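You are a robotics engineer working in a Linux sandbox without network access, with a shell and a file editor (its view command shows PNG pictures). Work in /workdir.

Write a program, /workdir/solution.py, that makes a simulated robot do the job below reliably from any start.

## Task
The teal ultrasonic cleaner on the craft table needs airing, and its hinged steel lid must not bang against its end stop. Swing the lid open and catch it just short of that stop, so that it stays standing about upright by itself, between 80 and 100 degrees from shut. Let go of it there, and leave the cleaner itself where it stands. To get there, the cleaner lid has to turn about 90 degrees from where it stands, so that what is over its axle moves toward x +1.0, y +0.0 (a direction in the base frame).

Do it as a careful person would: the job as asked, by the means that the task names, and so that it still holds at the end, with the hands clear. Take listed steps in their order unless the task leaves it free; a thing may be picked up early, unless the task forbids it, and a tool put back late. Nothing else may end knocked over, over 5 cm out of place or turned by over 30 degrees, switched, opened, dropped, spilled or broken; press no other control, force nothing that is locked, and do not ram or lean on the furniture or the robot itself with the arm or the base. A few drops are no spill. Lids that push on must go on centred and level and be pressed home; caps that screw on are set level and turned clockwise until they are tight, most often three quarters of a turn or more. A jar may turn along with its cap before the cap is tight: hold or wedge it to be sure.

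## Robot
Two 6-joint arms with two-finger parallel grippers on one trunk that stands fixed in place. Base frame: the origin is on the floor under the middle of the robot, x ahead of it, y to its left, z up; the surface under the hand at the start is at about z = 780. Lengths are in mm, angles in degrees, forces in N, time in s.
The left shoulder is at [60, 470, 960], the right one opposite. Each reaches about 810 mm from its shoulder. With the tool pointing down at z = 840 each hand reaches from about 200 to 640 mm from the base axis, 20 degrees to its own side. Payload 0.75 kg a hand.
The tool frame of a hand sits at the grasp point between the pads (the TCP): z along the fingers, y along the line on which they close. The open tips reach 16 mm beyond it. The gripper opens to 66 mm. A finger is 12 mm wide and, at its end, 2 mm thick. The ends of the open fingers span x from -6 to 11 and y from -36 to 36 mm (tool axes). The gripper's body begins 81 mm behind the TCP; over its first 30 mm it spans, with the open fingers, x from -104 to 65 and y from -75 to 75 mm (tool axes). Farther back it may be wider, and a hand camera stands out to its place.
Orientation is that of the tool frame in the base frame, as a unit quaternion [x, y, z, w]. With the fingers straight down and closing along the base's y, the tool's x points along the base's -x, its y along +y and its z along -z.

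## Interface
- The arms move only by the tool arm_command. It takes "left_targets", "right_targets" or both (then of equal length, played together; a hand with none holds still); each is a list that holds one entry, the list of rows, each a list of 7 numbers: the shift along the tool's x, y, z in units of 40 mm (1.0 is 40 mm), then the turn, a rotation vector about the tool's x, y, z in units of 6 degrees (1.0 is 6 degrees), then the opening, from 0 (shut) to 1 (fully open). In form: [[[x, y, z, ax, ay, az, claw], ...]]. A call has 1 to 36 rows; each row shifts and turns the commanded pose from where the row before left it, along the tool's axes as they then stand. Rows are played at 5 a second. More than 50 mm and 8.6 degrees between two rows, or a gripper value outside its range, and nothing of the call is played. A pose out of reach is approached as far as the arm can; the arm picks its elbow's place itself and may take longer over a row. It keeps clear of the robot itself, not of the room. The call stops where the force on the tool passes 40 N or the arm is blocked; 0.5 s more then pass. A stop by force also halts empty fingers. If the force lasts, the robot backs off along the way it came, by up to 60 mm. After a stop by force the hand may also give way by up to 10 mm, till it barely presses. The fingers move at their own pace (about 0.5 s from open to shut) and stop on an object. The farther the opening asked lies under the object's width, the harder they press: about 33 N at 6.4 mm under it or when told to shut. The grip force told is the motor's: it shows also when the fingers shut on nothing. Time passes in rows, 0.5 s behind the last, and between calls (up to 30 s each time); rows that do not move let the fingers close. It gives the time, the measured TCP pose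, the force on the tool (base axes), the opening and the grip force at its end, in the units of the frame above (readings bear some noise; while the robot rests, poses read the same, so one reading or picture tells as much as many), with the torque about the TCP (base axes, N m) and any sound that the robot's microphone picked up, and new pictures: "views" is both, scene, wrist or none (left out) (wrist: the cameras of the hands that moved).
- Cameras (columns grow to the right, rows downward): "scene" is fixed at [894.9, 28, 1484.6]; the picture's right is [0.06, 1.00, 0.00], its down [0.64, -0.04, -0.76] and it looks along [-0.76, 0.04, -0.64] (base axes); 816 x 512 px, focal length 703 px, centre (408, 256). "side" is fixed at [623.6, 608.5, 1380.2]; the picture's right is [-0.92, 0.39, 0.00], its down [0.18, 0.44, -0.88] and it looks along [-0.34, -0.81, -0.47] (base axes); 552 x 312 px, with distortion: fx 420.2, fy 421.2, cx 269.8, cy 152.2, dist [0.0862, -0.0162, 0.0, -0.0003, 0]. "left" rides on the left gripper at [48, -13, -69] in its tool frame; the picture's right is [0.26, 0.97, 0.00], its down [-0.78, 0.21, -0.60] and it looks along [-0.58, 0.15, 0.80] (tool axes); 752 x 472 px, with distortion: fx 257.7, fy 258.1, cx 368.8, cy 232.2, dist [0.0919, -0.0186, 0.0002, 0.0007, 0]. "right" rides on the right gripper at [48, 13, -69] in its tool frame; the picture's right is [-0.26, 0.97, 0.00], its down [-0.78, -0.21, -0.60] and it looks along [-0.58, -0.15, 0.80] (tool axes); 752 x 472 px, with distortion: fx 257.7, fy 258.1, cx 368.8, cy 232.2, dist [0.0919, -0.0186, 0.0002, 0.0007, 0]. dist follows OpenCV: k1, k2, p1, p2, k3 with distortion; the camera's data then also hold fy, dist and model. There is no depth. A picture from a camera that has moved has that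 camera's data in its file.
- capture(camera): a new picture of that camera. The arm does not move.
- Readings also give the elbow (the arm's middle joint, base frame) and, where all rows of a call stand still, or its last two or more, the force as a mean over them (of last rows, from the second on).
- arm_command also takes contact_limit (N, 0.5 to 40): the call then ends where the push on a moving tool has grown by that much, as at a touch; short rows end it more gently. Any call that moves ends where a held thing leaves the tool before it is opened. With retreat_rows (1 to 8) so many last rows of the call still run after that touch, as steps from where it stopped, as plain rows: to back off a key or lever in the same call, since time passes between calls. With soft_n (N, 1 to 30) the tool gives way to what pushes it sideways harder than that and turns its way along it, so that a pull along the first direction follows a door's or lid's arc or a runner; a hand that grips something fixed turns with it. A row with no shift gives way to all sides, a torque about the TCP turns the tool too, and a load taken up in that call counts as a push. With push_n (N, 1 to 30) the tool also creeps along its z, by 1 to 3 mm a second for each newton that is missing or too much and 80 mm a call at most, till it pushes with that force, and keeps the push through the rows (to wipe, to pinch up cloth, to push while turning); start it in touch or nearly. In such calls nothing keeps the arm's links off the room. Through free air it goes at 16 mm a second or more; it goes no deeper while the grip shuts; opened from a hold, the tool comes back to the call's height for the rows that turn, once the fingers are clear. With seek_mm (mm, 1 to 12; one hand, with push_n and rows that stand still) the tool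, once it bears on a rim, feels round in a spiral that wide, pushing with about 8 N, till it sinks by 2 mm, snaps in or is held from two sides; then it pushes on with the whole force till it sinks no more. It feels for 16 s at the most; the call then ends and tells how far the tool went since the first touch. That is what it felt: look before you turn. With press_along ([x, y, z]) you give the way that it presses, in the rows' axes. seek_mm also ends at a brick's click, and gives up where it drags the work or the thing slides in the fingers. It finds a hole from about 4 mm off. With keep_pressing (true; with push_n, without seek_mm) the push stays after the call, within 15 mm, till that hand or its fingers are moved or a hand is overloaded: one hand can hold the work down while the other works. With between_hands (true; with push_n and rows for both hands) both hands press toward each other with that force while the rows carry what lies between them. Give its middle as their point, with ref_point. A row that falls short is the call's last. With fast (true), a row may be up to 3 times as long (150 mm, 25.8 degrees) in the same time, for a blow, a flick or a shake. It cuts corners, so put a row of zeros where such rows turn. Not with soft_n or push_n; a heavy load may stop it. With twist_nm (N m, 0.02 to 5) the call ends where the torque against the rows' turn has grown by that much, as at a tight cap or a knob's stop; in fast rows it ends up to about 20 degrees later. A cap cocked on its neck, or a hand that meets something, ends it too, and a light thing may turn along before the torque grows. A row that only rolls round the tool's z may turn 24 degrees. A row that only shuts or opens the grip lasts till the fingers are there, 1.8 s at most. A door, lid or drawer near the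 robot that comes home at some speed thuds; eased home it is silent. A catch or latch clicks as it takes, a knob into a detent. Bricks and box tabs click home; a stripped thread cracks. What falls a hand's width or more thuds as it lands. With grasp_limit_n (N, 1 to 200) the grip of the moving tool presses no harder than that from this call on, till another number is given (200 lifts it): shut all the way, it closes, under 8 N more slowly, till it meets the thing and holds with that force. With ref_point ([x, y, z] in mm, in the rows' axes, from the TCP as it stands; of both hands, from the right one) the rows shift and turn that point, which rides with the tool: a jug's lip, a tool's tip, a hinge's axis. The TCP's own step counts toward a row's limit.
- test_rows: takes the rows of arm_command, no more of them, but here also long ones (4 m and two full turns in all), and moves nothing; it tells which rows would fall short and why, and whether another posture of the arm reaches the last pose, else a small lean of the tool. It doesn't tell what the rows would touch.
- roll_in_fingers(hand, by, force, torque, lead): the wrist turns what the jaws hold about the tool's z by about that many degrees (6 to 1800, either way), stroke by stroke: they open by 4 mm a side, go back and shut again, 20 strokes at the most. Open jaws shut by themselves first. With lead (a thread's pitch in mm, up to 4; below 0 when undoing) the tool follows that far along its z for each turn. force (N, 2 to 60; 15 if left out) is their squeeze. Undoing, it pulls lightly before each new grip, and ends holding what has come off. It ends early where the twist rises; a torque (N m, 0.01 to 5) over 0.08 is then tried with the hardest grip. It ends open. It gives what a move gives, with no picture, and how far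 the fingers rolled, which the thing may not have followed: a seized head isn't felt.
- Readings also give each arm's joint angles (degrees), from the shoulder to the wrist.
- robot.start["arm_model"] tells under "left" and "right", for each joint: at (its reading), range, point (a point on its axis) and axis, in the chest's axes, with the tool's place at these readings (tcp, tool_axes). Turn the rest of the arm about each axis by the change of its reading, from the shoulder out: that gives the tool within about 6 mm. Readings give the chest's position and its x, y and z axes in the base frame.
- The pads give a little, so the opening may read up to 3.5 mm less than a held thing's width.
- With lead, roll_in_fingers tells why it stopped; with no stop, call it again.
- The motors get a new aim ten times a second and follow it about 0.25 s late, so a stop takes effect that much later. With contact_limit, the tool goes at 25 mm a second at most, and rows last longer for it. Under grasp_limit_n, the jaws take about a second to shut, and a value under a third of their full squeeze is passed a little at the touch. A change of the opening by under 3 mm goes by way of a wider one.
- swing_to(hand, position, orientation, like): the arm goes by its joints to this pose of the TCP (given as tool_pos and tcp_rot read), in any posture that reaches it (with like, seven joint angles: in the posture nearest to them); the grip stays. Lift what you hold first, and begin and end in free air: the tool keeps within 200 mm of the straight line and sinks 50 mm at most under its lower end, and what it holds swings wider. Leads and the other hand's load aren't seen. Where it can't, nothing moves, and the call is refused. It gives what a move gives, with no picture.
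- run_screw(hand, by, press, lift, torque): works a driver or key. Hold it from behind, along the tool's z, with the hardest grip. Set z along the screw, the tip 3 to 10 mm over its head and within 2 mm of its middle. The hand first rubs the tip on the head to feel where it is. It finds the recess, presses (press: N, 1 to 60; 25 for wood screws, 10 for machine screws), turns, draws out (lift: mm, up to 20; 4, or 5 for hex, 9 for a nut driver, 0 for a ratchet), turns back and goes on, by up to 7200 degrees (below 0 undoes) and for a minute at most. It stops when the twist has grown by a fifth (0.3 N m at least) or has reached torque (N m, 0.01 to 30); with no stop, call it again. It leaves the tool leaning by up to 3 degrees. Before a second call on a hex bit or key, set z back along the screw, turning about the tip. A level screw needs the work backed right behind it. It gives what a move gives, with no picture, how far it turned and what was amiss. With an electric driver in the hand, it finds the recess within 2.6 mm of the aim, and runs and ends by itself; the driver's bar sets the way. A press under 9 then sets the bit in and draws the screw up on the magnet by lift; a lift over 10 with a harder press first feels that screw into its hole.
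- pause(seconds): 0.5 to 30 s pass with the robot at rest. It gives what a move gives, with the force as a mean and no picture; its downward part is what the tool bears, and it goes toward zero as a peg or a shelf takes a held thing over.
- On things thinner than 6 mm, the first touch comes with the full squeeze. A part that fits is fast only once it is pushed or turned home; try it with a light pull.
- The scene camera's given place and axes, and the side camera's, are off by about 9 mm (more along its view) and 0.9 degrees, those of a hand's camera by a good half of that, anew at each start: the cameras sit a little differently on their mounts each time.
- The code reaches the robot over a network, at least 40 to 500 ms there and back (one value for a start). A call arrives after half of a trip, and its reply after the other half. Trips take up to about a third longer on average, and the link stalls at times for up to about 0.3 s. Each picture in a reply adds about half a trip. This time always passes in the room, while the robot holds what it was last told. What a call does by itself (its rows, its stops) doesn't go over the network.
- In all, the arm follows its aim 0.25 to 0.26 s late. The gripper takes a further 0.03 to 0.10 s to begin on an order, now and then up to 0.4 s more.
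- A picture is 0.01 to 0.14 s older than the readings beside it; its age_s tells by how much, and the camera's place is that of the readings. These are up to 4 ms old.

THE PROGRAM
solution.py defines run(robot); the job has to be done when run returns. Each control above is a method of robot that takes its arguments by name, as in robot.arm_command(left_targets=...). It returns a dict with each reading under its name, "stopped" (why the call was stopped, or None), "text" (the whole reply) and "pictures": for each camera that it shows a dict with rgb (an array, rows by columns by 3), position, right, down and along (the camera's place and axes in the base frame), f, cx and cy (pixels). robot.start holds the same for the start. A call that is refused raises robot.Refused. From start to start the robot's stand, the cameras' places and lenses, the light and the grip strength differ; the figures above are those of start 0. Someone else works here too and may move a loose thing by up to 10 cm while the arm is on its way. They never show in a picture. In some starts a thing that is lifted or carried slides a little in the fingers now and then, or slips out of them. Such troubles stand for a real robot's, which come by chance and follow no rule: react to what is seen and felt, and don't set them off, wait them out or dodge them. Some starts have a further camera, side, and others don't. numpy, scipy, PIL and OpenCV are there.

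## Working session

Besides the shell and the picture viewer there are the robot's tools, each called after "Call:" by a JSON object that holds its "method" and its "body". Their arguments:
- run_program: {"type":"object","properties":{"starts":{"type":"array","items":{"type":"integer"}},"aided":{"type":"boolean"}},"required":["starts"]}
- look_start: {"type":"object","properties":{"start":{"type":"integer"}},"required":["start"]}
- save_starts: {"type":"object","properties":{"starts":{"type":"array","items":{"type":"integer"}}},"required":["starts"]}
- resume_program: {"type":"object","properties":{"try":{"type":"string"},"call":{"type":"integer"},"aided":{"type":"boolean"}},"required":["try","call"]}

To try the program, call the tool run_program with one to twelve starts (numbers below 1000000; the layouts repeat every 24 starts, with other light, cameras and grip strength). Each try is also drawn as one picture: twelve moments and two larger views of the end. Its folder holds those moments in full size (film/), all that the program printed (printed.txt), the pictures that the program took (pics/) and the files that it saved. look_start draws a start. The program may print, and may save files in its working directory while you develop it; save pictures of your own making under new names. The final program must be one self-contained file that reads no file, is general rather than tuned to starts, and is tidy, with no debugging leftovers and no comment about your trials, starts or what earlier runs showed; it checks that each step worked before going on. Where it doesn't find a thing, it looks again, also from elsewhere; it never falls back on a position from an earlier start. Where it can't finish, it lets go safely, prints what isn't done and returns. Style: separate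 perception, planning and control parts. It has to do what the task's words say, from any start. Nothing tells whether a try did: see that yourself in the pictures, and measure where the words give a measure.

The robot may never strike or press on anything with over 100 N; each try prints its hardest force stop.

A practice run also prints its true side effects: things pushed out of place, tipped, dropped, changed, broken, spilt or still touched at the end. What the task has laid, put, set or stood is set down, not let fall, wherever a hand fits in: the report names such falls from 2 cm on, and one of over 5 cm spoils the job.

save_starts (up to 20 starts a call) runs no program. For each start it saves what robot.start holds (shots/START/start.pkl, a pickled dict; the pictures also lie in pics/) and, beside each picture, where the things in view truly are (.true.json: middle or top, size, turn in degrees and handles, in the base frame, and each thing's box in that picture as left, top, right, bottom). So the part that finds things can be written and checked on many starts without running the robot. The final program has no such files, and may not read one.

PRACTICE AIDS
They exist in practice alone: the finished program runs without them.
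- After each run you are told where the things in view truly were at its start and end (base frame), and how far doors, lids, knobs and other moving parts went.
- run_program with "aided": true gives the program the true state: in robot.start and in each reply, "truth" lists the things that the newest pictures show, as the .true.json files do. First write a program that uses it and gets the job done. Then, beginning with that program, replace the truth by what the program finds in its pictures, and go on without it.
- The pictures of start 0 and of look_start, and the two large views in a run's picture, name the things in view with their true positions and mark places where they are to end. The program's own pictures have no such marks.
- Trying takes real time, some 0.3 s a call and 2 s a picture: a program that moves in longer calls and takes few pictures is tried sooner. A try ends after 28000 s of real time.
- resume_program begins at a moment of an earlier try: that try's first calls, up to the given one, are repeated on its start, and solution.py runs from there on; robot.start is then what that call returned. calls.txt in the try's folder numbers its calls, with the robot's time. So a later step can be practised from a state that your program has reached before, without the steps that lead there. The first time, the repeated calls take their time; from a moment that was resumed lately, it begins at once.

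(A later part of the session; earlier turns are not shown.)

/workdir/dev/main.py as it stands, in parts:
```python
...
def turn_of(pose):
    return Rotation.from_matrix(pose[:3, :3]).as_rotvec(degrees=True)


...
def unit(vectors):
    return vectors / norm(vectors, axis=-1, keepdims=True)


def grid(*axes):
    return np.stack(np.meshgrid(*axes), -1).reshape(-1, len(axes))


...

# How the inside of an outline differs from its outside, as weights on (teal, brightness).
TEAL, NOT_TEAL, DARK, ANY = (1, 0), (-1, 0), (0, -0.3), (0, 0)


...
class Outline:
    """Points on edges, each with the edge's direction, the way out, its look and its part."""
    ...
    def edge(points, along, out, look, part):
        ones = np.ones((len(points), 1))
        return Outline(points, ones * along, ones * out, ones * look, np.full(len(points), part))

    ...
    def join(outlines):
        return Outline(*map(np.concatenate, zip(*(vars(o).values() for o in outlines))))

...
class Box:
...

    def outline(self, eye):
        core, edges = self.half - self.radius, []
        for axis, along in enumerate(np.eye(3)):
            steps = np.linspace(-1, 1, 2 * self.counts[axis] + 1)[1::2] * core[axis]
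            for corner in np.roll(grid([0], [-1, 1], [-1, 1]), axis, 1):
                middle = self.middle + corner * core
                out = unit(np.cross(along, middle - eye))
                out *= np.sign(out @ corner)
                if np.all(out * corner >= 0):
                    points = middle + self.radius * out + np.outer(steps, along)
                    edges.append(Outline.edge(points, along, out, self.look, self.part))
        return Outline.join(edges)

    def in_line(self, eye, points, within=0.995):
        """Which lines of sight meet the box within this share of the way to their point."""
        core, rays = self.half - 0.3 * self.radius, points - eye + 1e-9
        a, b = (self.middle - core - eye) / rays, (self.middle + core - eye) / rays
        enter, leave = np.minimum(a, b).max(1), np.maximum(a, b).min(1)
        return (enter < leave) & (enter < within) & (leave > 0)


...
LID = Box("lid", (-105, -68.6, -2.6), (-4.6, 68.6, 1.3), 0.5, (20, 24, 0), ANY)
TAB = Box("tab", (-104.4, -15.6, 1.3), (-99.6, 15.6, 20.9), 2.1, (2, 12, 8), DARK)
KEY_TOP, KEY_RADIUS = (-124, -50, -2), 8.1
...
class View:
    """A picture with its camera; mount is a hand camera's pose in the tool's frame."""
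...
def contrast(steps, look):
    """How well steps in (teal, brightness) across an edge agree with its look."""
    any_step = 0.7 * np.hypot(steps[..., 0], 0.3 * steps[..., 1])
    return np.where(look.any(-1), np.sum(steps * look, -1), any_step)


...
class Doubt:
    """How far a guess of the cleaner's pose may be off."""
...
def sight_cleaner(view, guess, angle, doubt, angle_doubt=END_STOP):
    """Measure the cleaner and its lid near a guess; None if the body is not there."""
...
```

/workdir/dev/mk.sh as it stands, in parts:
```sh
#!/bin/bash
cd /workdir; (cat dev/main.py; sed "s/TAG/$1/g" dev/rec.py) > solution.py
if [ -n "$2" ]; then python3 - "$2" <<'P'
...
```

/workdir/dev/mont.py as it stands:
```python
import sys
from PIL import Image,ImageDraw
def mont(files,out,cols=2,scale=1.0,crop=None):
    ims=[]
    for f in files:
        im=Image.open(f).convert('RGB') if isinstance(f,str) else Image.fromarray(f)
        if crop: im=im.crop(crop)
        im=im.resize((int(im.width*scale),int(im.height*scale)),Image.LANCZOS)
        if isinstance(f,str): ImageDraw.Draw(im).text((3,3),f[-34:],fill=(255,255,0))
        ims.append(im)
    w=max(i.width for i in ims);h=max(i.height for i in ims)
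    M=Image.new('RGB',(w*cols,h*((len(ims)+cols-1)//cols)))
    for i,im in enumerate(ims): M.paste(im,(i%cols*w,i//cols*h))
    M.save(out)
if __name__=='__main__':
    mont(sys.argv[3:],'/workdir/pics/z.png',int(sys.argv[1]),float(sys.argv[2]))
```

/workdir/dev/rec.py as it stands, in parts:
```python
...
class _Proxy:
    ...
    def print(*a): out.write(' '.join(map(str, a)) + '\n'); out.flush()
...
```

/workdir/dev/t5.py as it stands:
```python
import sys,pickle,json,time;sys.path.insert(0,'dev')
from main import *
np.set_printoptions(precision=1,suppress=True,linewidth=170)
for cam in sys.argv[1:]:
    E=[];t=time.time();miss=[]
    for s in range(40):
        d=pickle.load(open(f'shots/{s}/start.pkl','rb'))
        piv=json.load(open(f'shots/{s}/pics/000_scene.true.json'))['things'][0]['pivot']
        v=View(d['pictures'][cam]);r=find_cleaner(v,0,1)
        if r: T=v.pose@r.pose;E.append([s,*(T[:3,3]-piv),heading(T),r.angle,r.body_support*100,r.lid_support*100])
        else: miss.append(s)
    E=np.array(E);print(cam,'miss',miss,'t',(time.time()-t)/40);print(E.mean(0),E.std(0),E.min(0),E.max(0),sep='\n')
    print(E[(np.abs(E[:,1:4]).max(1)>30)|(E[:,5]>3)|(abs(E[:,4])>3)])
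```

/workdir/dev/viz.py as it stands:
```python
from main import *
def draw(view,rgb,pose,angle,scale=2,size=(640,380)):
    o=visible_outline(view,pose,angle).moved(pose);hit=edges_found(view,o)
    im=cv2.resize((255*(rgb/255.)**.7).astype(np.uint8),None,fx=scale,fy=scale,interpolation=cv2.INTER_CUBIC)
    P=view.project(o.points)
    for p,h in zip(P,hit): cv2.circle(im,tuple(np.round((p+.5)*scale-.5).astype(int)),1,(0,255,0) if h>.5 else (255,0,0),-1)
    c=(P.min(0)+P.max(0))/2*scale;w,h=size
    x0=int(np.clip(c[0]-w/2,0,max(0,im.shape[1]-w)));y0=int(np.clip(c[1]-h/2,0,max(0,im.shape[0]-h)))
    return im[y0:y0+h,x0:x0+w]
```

```bash
cd /workdir && tail -n 40 data/c_*.txt | cut -c1-190
```

```text
==> data/c_6725.txt <==
    0.0 scene true -0.0 [456.0, 50.0, 827.0] -90.0 seen 0.2 sup 0.99 0.86 d [-4.1  6.5 -2.3] [ 0.7 -1.   0. ]
    0.0 scene true -0.0 [456.0, 50.0, 827.0] -90.0 seen 0.2 sup 0.99 0.86 d [ 1.1 -3.4 -2.3] [ 0.7 -1.   0. ]
    0.0 scene true -0.0 [456.0, 50.0, 827.0] -90.0 
    0.0 scene true -0.0 [456.0, 50.0, 827.0] -90.0 
The scene camera shows the hinge at [522.  68. 878.].
    8.1 scene true -0.0 [456.0, 50.0, 827.0] -90.0 seen 0.3 sup 0.98 0.86 d [-0.1  0.2 -0.3] [ 0.  -0.  -0.1]
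    8.1 left  true -0.0 [456.0, 50.0, 827.0] -90.0 seen 0.0 sup 0.95 0.64 d [ 1.6 -6.1 -8.1] [-1.5  2.7  3.4] pinch [-107.5   10.7   87.6] drift 0.0
The lid is at 0.0 degrees.
   11.1 left  true -0.0 [456.0, 50.0, 827.0] -90.0 seen 0.2 sup 0.93 0.67 d [ 1.5  1.8 -0.8] [-0.9 -0.3 -0.2] pinch [-47.5  -2.6  50. ] drift 0.9
   13.7 left  true -0.0 [456.0, 50.0, 827.0] -90.0 seen 0.2 sup 0.87 0.73 d [1.6 0.1 0. ] [ 0.4 -0.2  0.8] pinch [-20.6   2.3  17. ] drift 1.1
   16.4 left  true -0.0 [456.0, 50.0, 827.0] -90.0 seen 0.1 sup 0.67 0.58 d [-0.4  0.7 -0.3] [ 0.2 -0.   1.2] pinch [ 2.2 -2.1  3.2] drift 1.6
   18.4 left  true -0.0 [456.0, 50.0, 827.0] -90.0 seen 0.0 sup 0.73 0.51 d [ 0.2 -0.6 -0.1] [ 0.   1.5 -0.3] pinch [0.1 0.2 0.7] drift 1.6
  grip 65.9 -> 31.9 5.7 elbow 87.0 [-2.9, 9.7, 1.7]
    0.1 [455.0, 50.0, 827.0] -90.0
  grip 31.9 -> 66.0 0.2 elbow 65.1 [-11.5, 16.2, -3.2]
    35.2 [455.0, 50.0, 827.0] -90.0
   33.4 left  true 35.2 [455.0, 50.0, 827.0] -90.0 seen 35.4 sup 0.84 0.71 d [ 3.  -0.8  2.4] [-0.2 -1.6 -1.3] pinch [-66.7  -0.5 -80.5] drift 1.3
   43.2 scene true 80.8 [455.0, 50.0, 827.0] -90.0 seen 81.0 sup 0.87 0.86 d [-0.3  0.3 -0.4] [ 0.1  0.1 -0.1]
   49.1 scene true 89.9 [455.0, 50.0, 827.0] -90.0 seen 89.9 sup 0.90 0.82 d [-1.1  4.5 -2.9] [ 0.7 -0.8 -0.2]
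   49.1 scene true 89.9 [455.0, 50.0, 827.0] -90.0 seen 89.9 sup 0.90 0.82 d [-5.5  4.4 -2.9] [ 0.7 -0.8 -0.2]
   49.1 scene true 89.9 [455.0, 50.0, 827.0] -90.0 seen 89.9 sup 0.90 0.82 d [-4.2  5.4 -2.9] [ 0.7 -0.8 -0.2]
   49.1 scene true 89.9 [455.0, 50.0, 827.0] -90.0 
The scene camera shows the hinge at [522.  68. 878.].
   54.7 scene true 89.9 [455.0, 50.0, 827.0] -90.0 seen 90.0 sup 0.99 0.83 d [-0.1  0.  -0. ] [ 0.  -0.1  0. ]
   54.7 left  true 89.9 [455.0, 50.0, 827.0] -90.0 seen 89.2 sup 0.99 0.46 d [-4.5 -3.8 -0.1] [ 1.   0.2 -0.5] pinch [  -4.2    2.6 -209. ] drift 2.3
The lid is at 89.2 degrees.
Done: the lid stands by itself at 89.2 degrees.

==> data/c_7833.txt <==
    0.0 scene true -0.0 [456.0, 0.0, 827.0] -90.0 
    0.0 scene true -0.0 [456.0, 0.0, 827.0] -90.0 seen 0.0 sup 0.98 0.70 d [-0.6 -2.2 -1.7] [-0.5 -0.3  0.1]
    0.0 scene true -0.0 [456.0, 0.0, 827.0] -90.0 seen 0.0 sup 0.98 0.70 d [ 0.4 -1.5 -1.7] [-0.5 -0.3  0.1]
    0.0 scene true -0.0 [456.0, 0.0, 827.0] -90.0 seen 0.0 sup 0.98 0.70 d [-3.3 -4.6 -1.7] [-0.5 -0.3  0.1]
The scene camera shows the hinge at [524.  12. 878.].
    7.7 scene true -0.0 [456.0, 0.0, 827.0] -90.0 seen 0.0 sup 0.99 0.72 d [ 0.1 -0.   0.1] [-0. -0. -0.]
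    7.7 left  true -0.0 [456.0, 0.0, 827.0] -90.0 seen 0.1 sup 0.97 0.62 d [ -3.  -13.9  -2.9] [-1.9  1.5 -0.3] pinch [-101.2   13.    83.7] drift 0.0
The lid is at 0.1 degrees.
    9.8 left  true -0.0 [456.0, 0.0, 827.0] -90.0 seen 0.2 sup 0.92 0.67 d [ 0.4  0.2 -0.5] [-0.1 -0.  -0.7] pinch [-46.4  -3.   51.3] drift 0.7
   11.7 left  true -0.0 [456.0, 0.0, 827.0] -90.0 seen 0.3 sup 0.88 0.73 d [ 1.  -0.4  0.2] [ 0.4 -0.5  0.4] pinch [-19.2   0.6  21.7] drift 1.0
   14.0 left  true -0.0 [456.0, 0.0, 827.0] -90.0 seen 0.1 sup 0.64 0.67 d [-0.5  0.  -0. ] [-0.2 -0.1  0.5] pinch [ 2.2 -2.4  4.9] drift 1.1
   15.4 left  true -0.0 [456.0, 0.0, 827.0] -90.0 seen 0.1 sup 0.68 0.65 d [ 0.7  0.3 -0.2] [ 0.1 -0.1 -0.1] pinch [-1.1  0.4  0.6] drift 1.0
  grip 66.3 -> 32.0 9.2 elbow 75.9 [-5.2, 13.2, 1.1]
    -0.0 [455.0, 0.0, 827.0] -90.0
  grip 31.9 -> 65.8 0.0 elbow 52.4 [-0.5, 1.3, -1.2]
    33.9 [455.0, 0.0, 827.0] -90.0
   29.1 left  true 32.5 [455.0, 0.0, 827.0] -90.0 seen 32.6 sup 0.84 0.73 d [-0.1  0.3 -1.6] [ 0.6  0.6 -0.7] pinch [-66.1  -0.3 -68.7] drift 1.1
   38.3 scene true 78.4 [455.0, 0.0, 827.0] -90.0 seen 79.1 sup 0.73 0.50 d [-0.2 -0.2 -0.2] [-0.1 -0.   0.1]
   44.1 scene true 89.8 [455.0, 0.0, 827.0] -90.0 seen 91.2 sup 0.85 0.43 d [-5.6  3.1 -2.4] [-1.  -0.4 -0.4]
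   44.1 scene true 89.8 [455.0, 0.0, 827.0] -90.0 
   44.1 scene true 89.8 [455.0, 0.0, 827.0] -90.0 seen 91.2 sup 0.85 0.43 d [ 2.7 -4.9 -2.4] [-1.  -0.4 -0.4]
   44.1 scene true 89.8 [455.0, 0.0, 827.0] -90.0 seen 91.2 sup 0.85 0.43 d [ 0.9  2.  -2.4] [-1.1 -0.4 -0.4]
The scene camera shows the hinge at [524.  11. 877.].
   49.1 scene true 89.8 [455.0, 0.0, 827.0] -90.0 seen 92.4 sup 0.98 0.40 d [-0.3 -0.2 -0.3] [0.1 0.  0.2]
   49.1 left  true 89.8 [455.0, 0.0, 827.0] -90.0 seen 84.5 sup 0.99 0.54 d [ 1.9 -2.7  3. ] [-0.4 -0.2  0.9] pinch [ -15.2    6.5 -208.2] drift 1.7
The lid is at 84.5 degrees.
Done: the lid stands by itself at 84.5 degrees.

==> data/c_9057.txt <==
    0.0 scene true -0.0 [456.0, -50.0, 827.0] -90.0 seen 0.0 sup 0.99 0.76 d [-11.4  -7.2 -13.6] [ 0.  -0.6 -0.3]
    0.0 scene true -0.0 [456.0, -50.0, 827.0] -90.0 seen 0.0 sup 0.99 0.74 d [ -6.2   0.6 -13.7] [ 0.  -0.6 -0.3]
    0.0 scene true -0.0 [456.0, -50.0, 827.0] -90.0 seen 0.0 sup 0.99 0.74 d [-14.1  -6.1 -13.6] [ 0.  -0.6 -0.3]
    0.0 scene true -0.0 [456.0, -50.0, 827.0] -90.0 seen 0.0 sup 0.99 0.74 d [ -6.5  -1.6 -13.8] [ 0.1 -0.5 -0.4]
The scene camera shows the hinge at [525. -45. 866.].
    8.9 scene true -0.0 [456.0, -50.0, 827.0] -90.0 seen 0.0 sup 0.99 0.79 d [-0.2 -0.1 -0.2] [ 0.  -0.1 -0.2]
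    8.9 right true -0.0 [456.0, -50.0, 827.0] -90.0 seen 0.1 sup 0.95 0.75 d [ 1.1 -9.6 13.3] [ 2.3 -0.3 -3.1] pinch [-100.1    7.3   73.2] drift 0.0
The lid is at 0.1 degrees.
   12.1 right true -0.0 [456.0, -50.0, 827.0] -90.0 seen 0.2 sup 0.96 0.69 d [-0.1  3.6  0.6] [1.5 0.1 1.1] pinch [-45.7  -1.4  47.9] drift 1.0
   14.4 right true -0.0 [456.0, -50.0, 827.0] -90.0 seen 0.2 sup 0.83 0.74 d [0.8 0.5 0.4] [-0.4 -0.4 -0.3] pinch [-21.4  -1.2  17.5] drift 0.7
   17.2 right true -0.0 [456.0, -50.0, 827.0] -90.0 seen 0.1 sup 0.66 0.65 d [-0.7  0.1  0.3] [-0.   0.8  0.3] pinch [ 0.7 -0.2  0.9] drift 0.8
  grip 66.1 -> 31.8 8.0 elbow 89.1 [-4.6, -7.8, 3.1]
    -0.0 [456.0, -50.0, 827.0] -90.0
  grip 31.6 -> 65.7 0.0 elbow 68.4 [-13.2, -19.0, -3.1]
    34.9 [455.0, -50.0, 827.0] -90.0
   31.8 right true 34.9 [455.0, -50.0, 827.0] -90.0 seen 34.8 sup 0.88 0.69 d [2.2 1.1 1.1] [ 0.5 -0.6 -0. ] pinch [-65.7  -1.1 -76.5] drift 1.8
   41.7 scene true 79.3 [455.0, -50.0, 827.0] -90.0 seen 79.1 sup 0.88 0.75 d [2.3 0.9 2.6] [-0.1 -0.   0.7]
   47.9 scene true 90.9 [455.0, -50.0, 827.0] -90.0 seen 90.5 sup 0.98 0.71 d [ -8.4  -1.7 -11.3] [-0.2 -0.6  0.4]
   47.9 scene true 90.9 [455.0, -50.0, 827.0] -90.0 seen 90.5 sup 0.98 0.71 d [ -8.7   0.9 -11.3] [-0.2 -0.6  0.4]
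   47.9 scene true 90.9 [455.0, -50.0, 827.0] -90.0 seen 90.4 sup 0.98 0.71 d [ -9.3  -4.8 -11.3] [-0.2 -0.5  0.4]
   47.9 scene true 90.9 [455.0, -50.0, 827.0] -90.0 seen 90.4 sup 0.98 0.71 d [-13.1  -7.7 -11.3] [-0.2 -0.5  0.4]
The scene camera shows the hinge at [527. -43. 869.].
   53.3 scene true 90.9 [455.0, -50.0, 827.0] -90.0 seen 90.7 sup 0.99 0.71 d [-0.2 -0.  -0.1] [ 0. -0. -0.]
   53.3 right true 90.9 [455.0, -50.0, 827.0] -90.0 seen 89.5 sup 0.96 0.61 d [-3.1 -6.6 -4.3] [-1.7 -0.3 -1.5] pinch [  -6.1    2.5 -213. ] drift 1.8
The lid is at 89.5 degrees.
Done: the lid stands by itself at 89.5 degrees.
```

View /workdir/runs/009_start1/film.png

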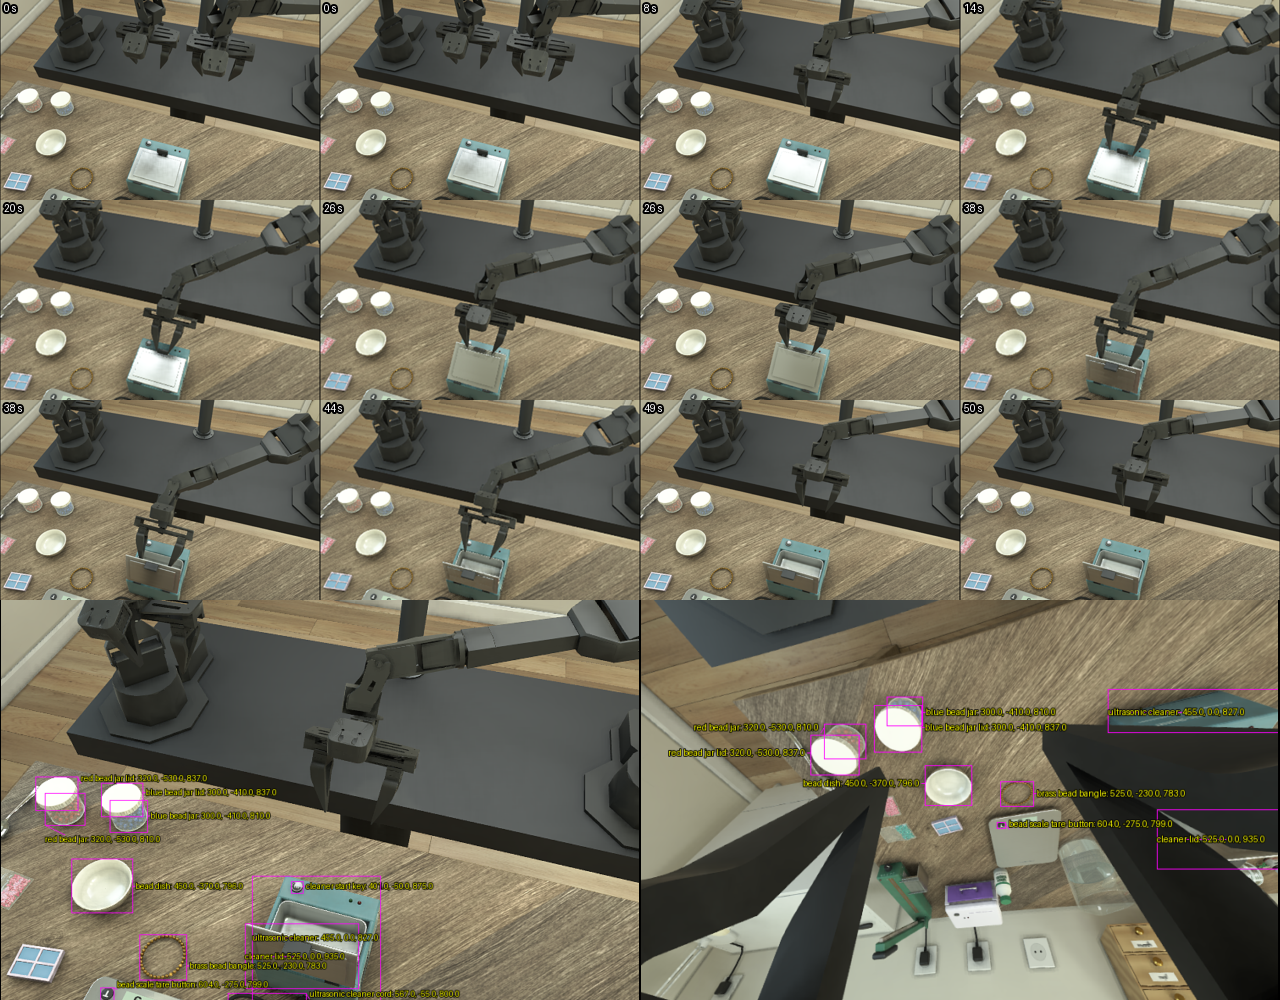

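```bash
cd /workdir && cat > dev/t8.py <<'P'
import sys,pickle;sys.path.insert(0,'dev')
from viz import *
from mont import mont
ims=[]
for a in sys.argv[1:]:
    f,i=a.split(':');L=[l for l in pickle.load(open(f'data/{f}.pkl','rb'))][int(i)]
    v=View(L['pic'],L['mount']);r=sight_cleaner(v,L['pose'] if L['pose'] is not None else L['guess'],L['true'],Doubt((1,1,0),0,.1),0)
    pose=r.pose if r else L['guess'];print(a,L['cam'],L['true'],r and (r.angle,r.body_support,r.lid_support))
    ims.append(draw(v,L['pic']['rgb'],pose,L['true'],2,(640,520)))
mont(ims,'pics/z.png',3,.8)
P
python3 dev/t8.py c_7833:-1 c_7833:-2 c_7833:-7 c_6725:-1 c_6725:-2 c_9057:-2
```

```text
c_7833:-1 left 89.8 (87.73070437332828, np.float64(0.9937106918238994), np.float64(0.4110333759915726))
c_7833:-2 scene 89.8 (91.26673086857292, np.float64(0.9692307692307692), np.float64(0.4179929456676606))
c_7833:-7 scene 78.4 (79.0225550189713, np.float64(0.7325733957253396), np.float64(0.48797986327801385))
c_6725:-1 left 89.9 (89.16855677873197, np.float64(0.9862068965517241), np.float64(0.451401772634948))
c_6725:-2 scene 89.9 (90.0317907385792, np.float64(0.9876662447250315), np.float64(0.8260374581958685))
c_9057:-2 scene 90.9 (90.69266597996149, np.float64(0.9894736842105263), np.float64(0.7071779437433149))
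```

View /workdir/pics/z.png

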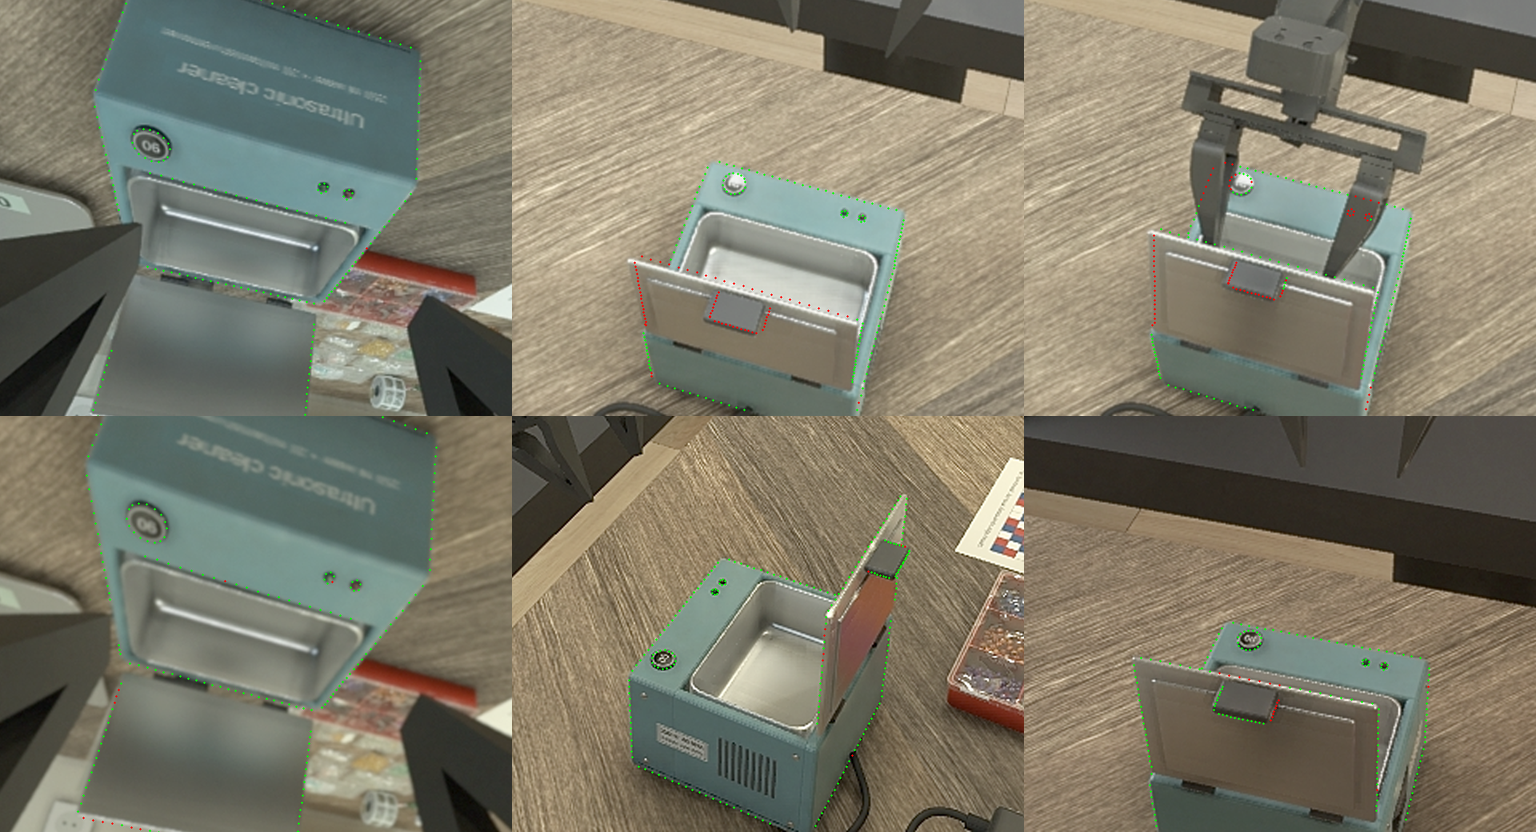

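```bash
cd /workdir && cat > dev/t8.py <<'P'
import sys,pickle;sys.path.insert(0,'dev')
from viz import *
from mont import mont
ims=[];sc=int(sys.argv[1])
for a in sys.argv[2:]:
    f,i=a.split(':');L=[l for l in pickle.load(open(f'data/{f}.pkl','rb'))][int(i)]
    v=View(L['pic'],L['mount']);r=sight_cleaner(v,L['guess'],L['angle'],Doubt(*L['doubt']),L['angle_doubt'])
    pose=r.pose if r else L['guess'];print(a,L['cam'],L['true'],r and np.round((r.angle,r.body_support,r.lid_support),2))
    ims.append(draw(v,L['pic']['rgb'],pose,r.angle if r else L['true'],sc if L['mount'] is None else 1,(752,600)))
mont(ims,'pics/z.png',2,1)
P
python3 dev/t8.py 4 c_7833:-2 c_7833:-7 c_7833:8 c_9057:8
```

```text
c_7833:-2 scene 89.8 [92.37  0.98  0.4 ]
c_7833:-7 scene 78.4 [79.06  0.73  0.5 ]
c_7833:8 left -0.0 [0.06 0.64 0.67]
c_9057:8 right -0.0 [0.12 0.66 0.65]
```

View /workdir/pics/z.png

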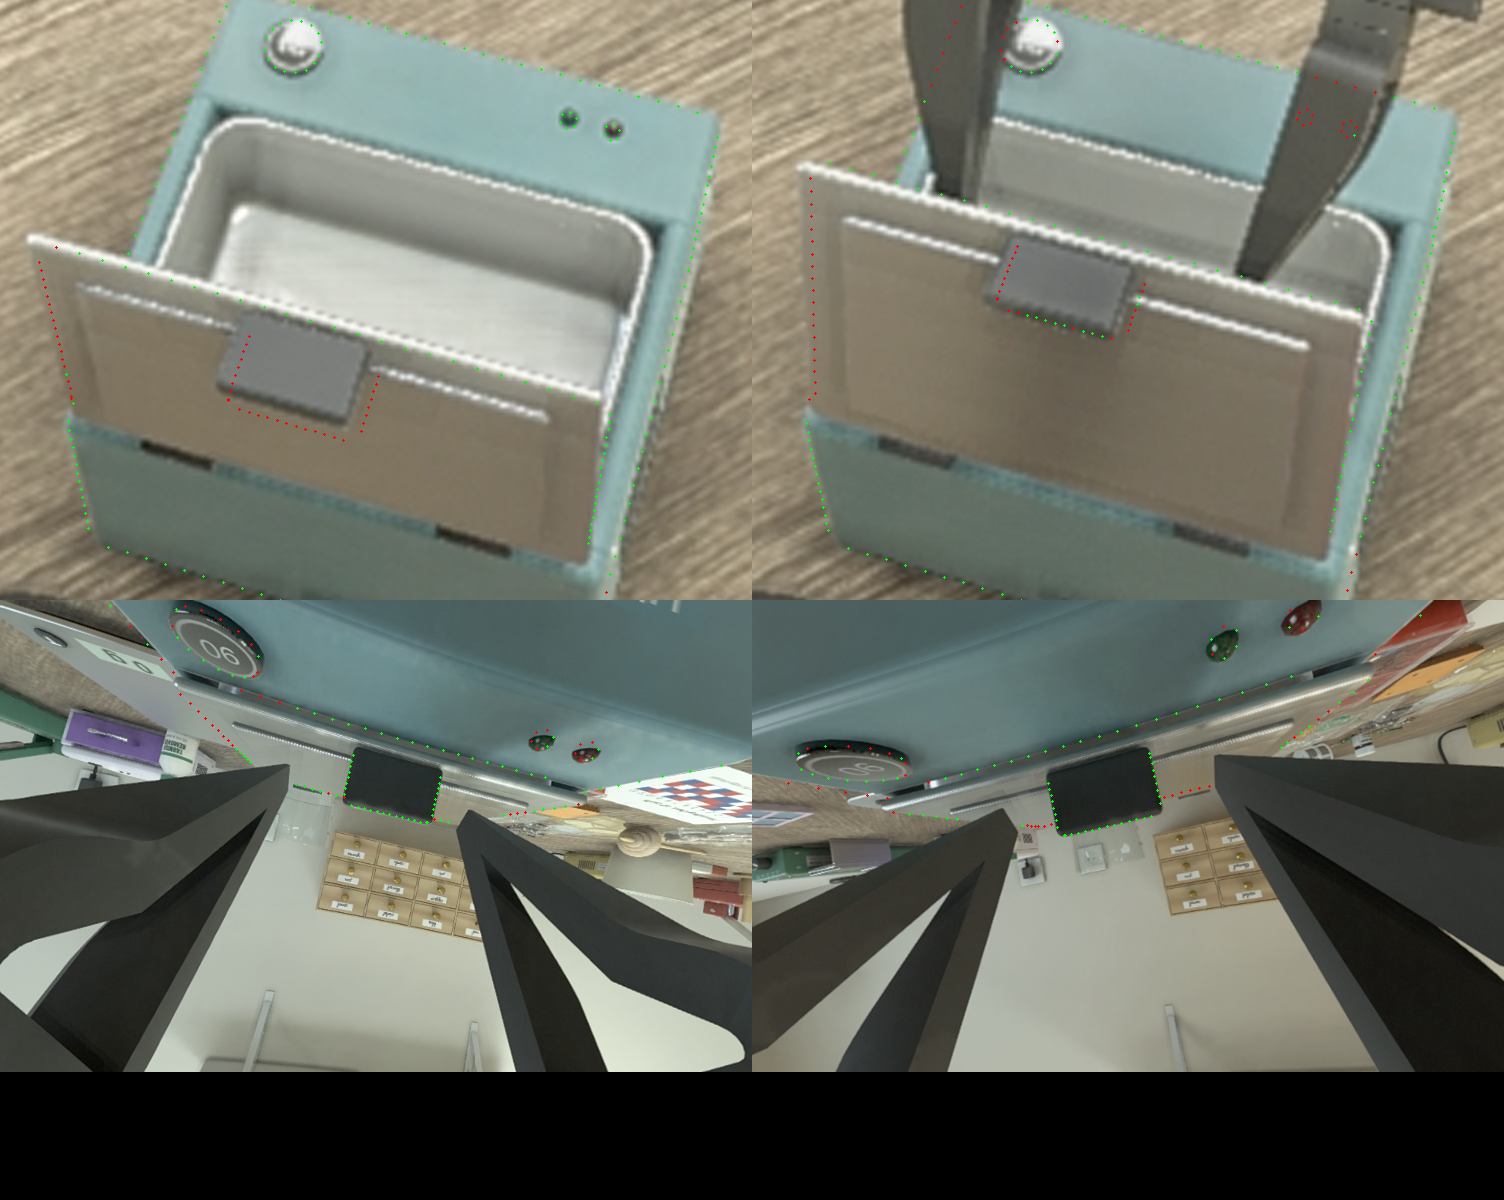

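```bash
cd /workdir && cat > dev/t9.py <<'P'
import sys,pickle,glob;sys.path.insert(0,'dev')
from main import *
np.set_printoptions(precision=1,suppress=True,linewidth=170)
for f in sorted(glob.glob('data/c_*.pkl')):
    log=pickle.load(open(f,'rb'))
    for L in log:
        if L['cam']=='scene' and L['angle_doubt']==12:
            v=View(L['pic']);m=f"{f[5:11]} {L['true']:5.1f}"
            for tilt in (.3,1,2,4):
                r=sight_cleaner(v,L['guess'],L['angle'],Doubt((6,6,0),0,tilt),12);m+=f" | {r.angle:5.1f} {r.body_support:.2f} {r.lid_support:.2f} {turn_of(v.pose@r.pose)}"
            print(m)
P
python3 dev/t9.py; python3 - <<'P'
import pickle
p=pickle.load(open('/workdir/shots/1/start.pkl','rb'))['pictures']['scene'];print({k:v for k,v in p.items() if k!='rgb'})
P
```

```text
c_6725  -0.0 |   0.3 0.98 0.86 [ 0.7 -1.  -0. ] |   0.3 0.99 0.86 [ 0.8 -1.  -0.1] |   0.3 0.99 0.86 [ 0.9 -1.  -0.1] |   0.3 0.99 0.86 [ 0.9 -1.  -0.1]
c_6725  80.8 |  81.0 0.87 0.86 [ 0.8 -0.9 -0.1] |  80.8 0.88 0.86 [ 0.8 -0.8 -0. ] |  80.7 0.88 0.86 [ 0.9 -0.7 -0. ] |  80.7 0.88 0.86 [ 0.9 -0.7 -0. ]
c_6725  89.9 |  90.0 0.99 0.83 [ 0.7 -0.9 -0.2] |  90.1 0.99 0.83 [ 0.8 -0.9 -0.2] |  90.1 0.99 0.83 [ 0.8 -0.9 -0.2] |  90.1 0.99 0.83 [ 0.8 -0.9 -0.2]
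c_7833  -0.0 |   0.0 0.99 0.72 [-0.6 -0.4  0.1] |   0.0 0.99 0.71 [-0.6 -0.6  0.1] |   0.0 0.99 0.72 [-0.5 -0.5  0.1] |   0.0 0.99 0.71 [-0.5 -0.6  0.1]
c_7833  78.4 |  79.1 0.73 0.50 [-0.7 -0.4  0.2] |  79.3 0.74 0.47 [-0.9 -0.5  0.1] |  79.4 0.74 0.49 [-0.8 -0.5  0.1] |  79.5 0.75 0.48 [-1.  -0.5 -0.1]
c_7833  89.8 |  92.4 0.98 0.40 [-1.  -0.4 -0.2] |  92.8 0.96 0.42 [-0.8 -0.5 -0. ] |  92.8 0.96 0.42 [-0.7 -0.6 -0. ] |  98.3 0.96 0.33 [-0.9 -1.2  0. ]
c_9057  -0.0 |   0.0 0.99 0.79 [ 0.1 -0.7 -0.5] |   0.0 0.99 0.73 [ 0.1 -1.  -0.5] |   0.0 0.99 0.72 [ 0.1 -1.2 -0.4] |   0.0 0.99 0.72 [ 0.1 -1.2 -0.4]
c_9057  79.3 |  79.1 0.88 0.75 [-0.1 -0.6  0.4] |  79.5 0.89 0.75 [-0.2 -0.8  0.3] |  79.7 0.90 0.75 [-0.2 -0.9  0.3] |  79.7 0.90 0.75 [-0.2 -1.   0.3]
c_9057  90.9 |  90.7 0.99 0.71 [-0.1 -0.6  0.3] |  91.1 0.99 0.71 [-0.2 -0.8  0.4] |  91.8 0.99 0.72 [-0.2 -1.2  0.4] |  91.9 0.99 0.71 [-0.2 -1.2  0.4]
{'position': array([ 783.3,  111.8, 1589.5]), 'right': array([-0.2831,  0.9591,  0.    ]), 'down': array([ 0.7477,  0.2207, -0.6263]), 'along': array([-0.6007, -0.1773, -0.7795]), 'f': 703.4, 'cx': 408.0, 'cy': 256.0, 'age_s': 0.095}
```

```bash
cd /workdir && cp dev/main.py dev/main_v1.py && python3 - <<'P'
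s=open('dev/main.py').read()
s=s.replace('''# How the inside of an outline differs from its outside, as weights on (teal, brightness).
TEAL, NOT_TEAL, DARK, ANY = (1, 0), (-1, 0), (0, -0.3), (0, 0)
''','''# How the inside of an outline differs from its outside: weights on the steps in teal and in
# brightness, then on the sizes of these two steps whichever way they go.
TEAL, NOT_TEAL, DARK = (1, 0, 0, 0), (-1, 0, 0, 0), (0, -0.3, 0, 0)
DARK_GREY, ANY = (0, -0.3, 0.5, 0), (0, 0, 0.6, 0.18)
''')
s=s.replace('(2, 12, 8), DARK)','(2, 12, 8), DARK_GREY)')
s=s.replace('''    any_step = 0.7 * np.hypot(steps[..., 0], 0.3 * steps[..., 1])
    return np.where(look.any(-1), np.sum(steps * look, -1), any_step)
''','''    return np.sum(steps * look[..., :2] + np.abs(steps) * look[..., 2:], -1)
''')
open('dev/main.py','w').write(s)
P
python3 dev/t9.py; python3 dev/t8.py 4 c_7833:-2 c_7833:-7
```

```text
c_6725  -0.0 |   0.3 0.99 0.86 [ 0.7 -1.  -0. ] |   0.3 0.98 0.86 [ 0.8 -1.  -0.1] |   0.3 0.99 0.86 [ 0.8 -1.  -0.1] |   0.3 0.99 0.86 [ 0.9 -1.  -0.1]
c_6725  80.8 |  80.9 0.87 0.87 [ 0.8 -0.9 -0.1] |  80.7 0.88 0.87 [ 0.8 -0.7 -0. ] |  80.6 0.88 0.87 [ 0.8 -0.7 -0. ] |  80.6 0.88 0.87 [ 0.8 -0.7 -0. ]
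c_6725  89.9 |  90.0 0.99 0.87 [ 0.8 -0.9 -0.2] |  90.1 0.99 0.87 [ 0.8 -0.9 -0.2] |  90.1 0.99 0.87 [ 0.8 -0.9 -0.2] |  90.1 0.99 0.87 [ 0.8 -0.9 -0.2]
c_7833  -0.0 |   0.0 0.99 0.80 [-0.6 -0.4  0.1] |   0.0 0.99 0.80 [-0.6 -0.4  0.1] |   0.0 0.99 0.81 [-0.5 -0.6  0.1] |   0.0 0.99 0.80 [-0.5 -0.5  0.1]
c_7833  78.4 |  79.2 0.74 0.58 [-0.6 -0.4  0.1] |  79.5 0.74 0.56 [-0.8 -0.5  0.1] |  79.6 0.73 0.57 [-0.8 -0.6  0.1] |  79.7 0.75 0.54 [-1.  -0.5 -0.1]
c_7833  89.8 |  92.4 0.98 0.40 [-1.  -0.4 -0.2] |  98.2 0.96 0.33 [-1.  -1.1  0. ] |  98.8 0.96 0.32 [-1.  -1.4  0. ] |  99.0 0.95 0.32 [-1.  -1.6  0. ]
c_9057  -0.0 |   0.0 0.99 0.77 [ 0.1 -0.7 -0.5] |   0.0 0.99 0.74 [ 0.1 -1.1 -0.5] |   0.0 0.99 0.73 [ 0.1 -1.4 -0.4] |   0.0 0.99 0.73 [ 0.1 -1.4 -0.4]
c_9057  79.3 |  79.0 0.88 0.81 [-0.  -0.7  0.4] |  79.5 0.89 0.82 [-0.1 -0.9  0.4] |  79.7 0.89 0.82 [-0.1 -1.   0.4] |  79.8 0.89 0.82 [-0.1 -1.   0.4]
c_9057  90.9 |  90.6 0.99 0.72 [-0.1 -0.6  0.3] |  91.0 0.99 0.73 [-0.2 -0.8  0.3] |  91.2 0.99 0.73 [-0.2 -0.9  0.3] |  91.9 0.99 0.72 [-0.2 -1.2  0.4]
c_7833:-2 scene 89.8 [92.39  0.98  0.4 ]
c_7833:-7 scene 78.4 [79.19  0.74  0.58]
```

View /workdir/pics/z.png

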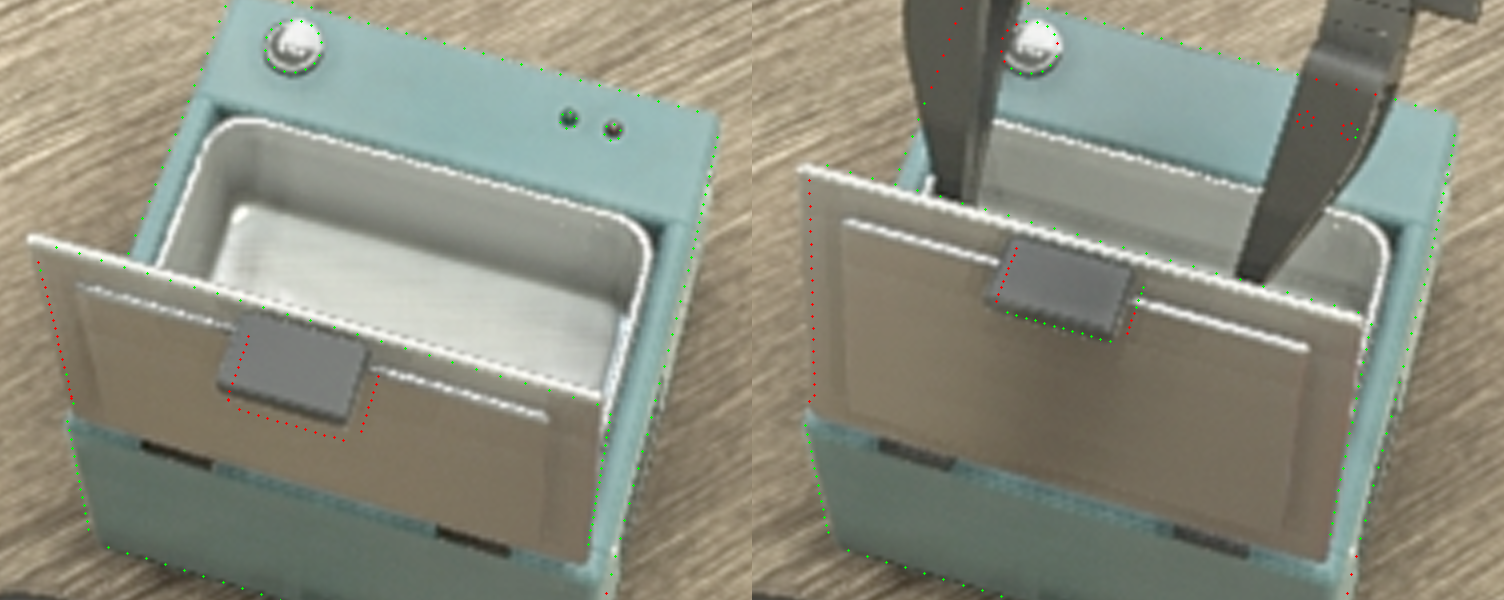

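```bash
cd /workdir && python3 - <<'P'
s=open('dev/main.py').read()
old=s[s.index('    def outline(self, eye):'):s.index('    def in_line')]
new='''    def outline(self, eye):
        """The silhouette, less the far edges of grazed faces, which mirror their surroundings."""
        core, edges = self.half - self.radius, []
        for axis, along in enumerate(np.eye(3)):
            steps = np.linspace(-1, 1, 2 * self.counts[axis] + 1)[1::2] * core[axis]
            for corner in np.roll(grid([0], [-1, 1], [-1, 1]), axis, 1):
                middle = self.middle + corner * core
                sight = unit((middle - eye) * (1 - along))
                out = np.cross(along, sight)
                out *= np.sign(out @ corner)
                grazed = np.abs(out).max() > 0.98 and sight @ (corner * core) > 20
                if np.all(out * corner >= 0) and not grazed:
                    points = middle + self.radius * out + np.outer(steps, along)
                    edges.append(Outline.edge(points, along, out, self.look, self.part))
        return Outline.join(edges)

'''
s=s.replace(old,new)
open('dev/main.py','w').write(s)
P
python3 dev/t9.py; (python3 dev/t5.py scene > /tmp/o1 2>&1 &  python3 dev/t5.py side > /tmp/o2 2>&1; wait); cat /tmp/o1 /tmp/o2
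```

```text
c_6725  -0.0 |   0.3 0.99 0.86 [ 0.7 -1.  -0. ] |   0.3 0.98 0.86 [ 0.8 -1.  -0.1] |   0.3 0.99 0.86 [ 0.8 -1.  -0.1] |   0.3 0.99 0.86 [ 0.9 -1.  -0.1]
c_6725  80.8 |  80.9 0.87 0.87 [ 0.8 -0.9 -0.1] |  80.7 0.88 0.87 [ 0.8 -0.7 -0. ] |  80.6 0.88 0.87 [ 0.8 -0.7 -0. ] |  80.6 0.88 0.87 [ 0.8 -0.7 -0. ]
c_6725  89.9 |  90.0 0.99 0.87 [ 0.8 -0.9 -0.2] |  90.1 0.99 0.87 [ 0.8 -0.9 -0.2] |  90.1 0.99 0.87 [ 0.8 -0.9 -0.2] |  90.1 0.99 0.87 [ 0.8 -0.9 -0.2]
c_7833  -0.0 |   0.0 1.00 0.81 [-0.4 -0.3  0.1] |   0.0 1.00 0.81 [ 0.3 -0.3 -0.2] |   0.0 1.00 0.80 [ 0.6 -0.2 -0.3] |   0.0 1.00 0.81 [ 0.6 -0.1 -0.4]
c_7833  78.4 |  79.2 0.69 0.59 [-0.4 -0.3 -0.2] |  79.1 0.70 0.68 [ 0.6 -0.3 -0.3] |  79.1 0.71 0.69 [ 0.7 -0.3 -0.4] |  79.2 0.71 0.69 [ 0.8 -0.3 -0.4]
c_7833  89.8 |  98.9 0.97 0.39 [-0.9 -0.5  0. ] |  92.0 1.00 0.48 [ 0.1 -0.1 -0.2] |  90.9 1.00 0.57 [ 0.4 -0.3 -0.3] |  90.9 1.00 0.58 [ 0.4 -0.3 -0.3]
c_9057  -0.0 |   0.0 1.00 0.75 [ 0.  -0.7 -0.5] |   0.0 1.00 0.74 [-0.  -1.1 -0.4] |   0.0 1.00 0.74 [-0.1 -1.4 -0.3] |   0.0 1.00 0.73 [-0.1 -1.4 -0.3]
c_9057  79.3 |  79.0 0.85 0.81 [ 0.  -0.6  0.1] |  79.3 0.85 0.82 [ 0.  -0.8  0.1] |  79.5 0.85 0.82 [ 0.  -0.9  0.2] |  79.6 0.85 0.82 [ 0.  -0.9  0.2]
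c_9057  90.9 |  90.6 1.00 0.74 [-0.1 -0.6  0.2] |  90.9 1.00 0.74 [-0.1 -0.8  0.2] |  91.1 1.00 0.72 [-0.1 -0.8  0.2] |  91.7 1.00 0.73 [-0.2 -1.2  0.3]
scene miss [] t 2.63497371673584
[19.5 -1.1  0.6  3.4 -0.1  0.1 99.7 76.7]
[11.5 11.4  8.7  9.7  0.5  0.1  0.5  9.5]
[  0.  -31.8 -20.3 -14.4  -1.2   0.   98.1  63.1]
[ 39.   20.   19.9  21.1   1.1   0.5 100.   90.6]
[[  5.  -31.8 -10.   -4.1  -0.6   0.   99.   76.7]]
side miss [36] t 2.60148309469223
[19.1 -0.2 -0.   3.  -0.1  0.7 94.1 71.6]
[11.4  5.8  6.7  7.5  0.5  1.3  7.7 10.8]
[  0.  -10.4 -13.4 -12.4  -1.    0.   67.   51.1]
[ 39.   11.7  13.1  22.6   0.9   4.  100.   89.2]
[[  2.    0.    1.    8.2   0.5   3.5  99.7  62.6]
 [  3.   -0.4   0.4   5.4  -0.4   3.8 100.   62.5]
 [  7.    8.1   2.    1.7   0.1   3.4 100.   62. ]
 [ 13.   -0.6  -4.2  -0.3  -0.3   4.   99.3  61.4]
 [ 31.    2.9   6.9   2.9  -0.7   3.6  97.6  62.9]
 [ 35.   -6.6  -5.1  -4.4   0.5   3.8  99.4  64.3]]
```

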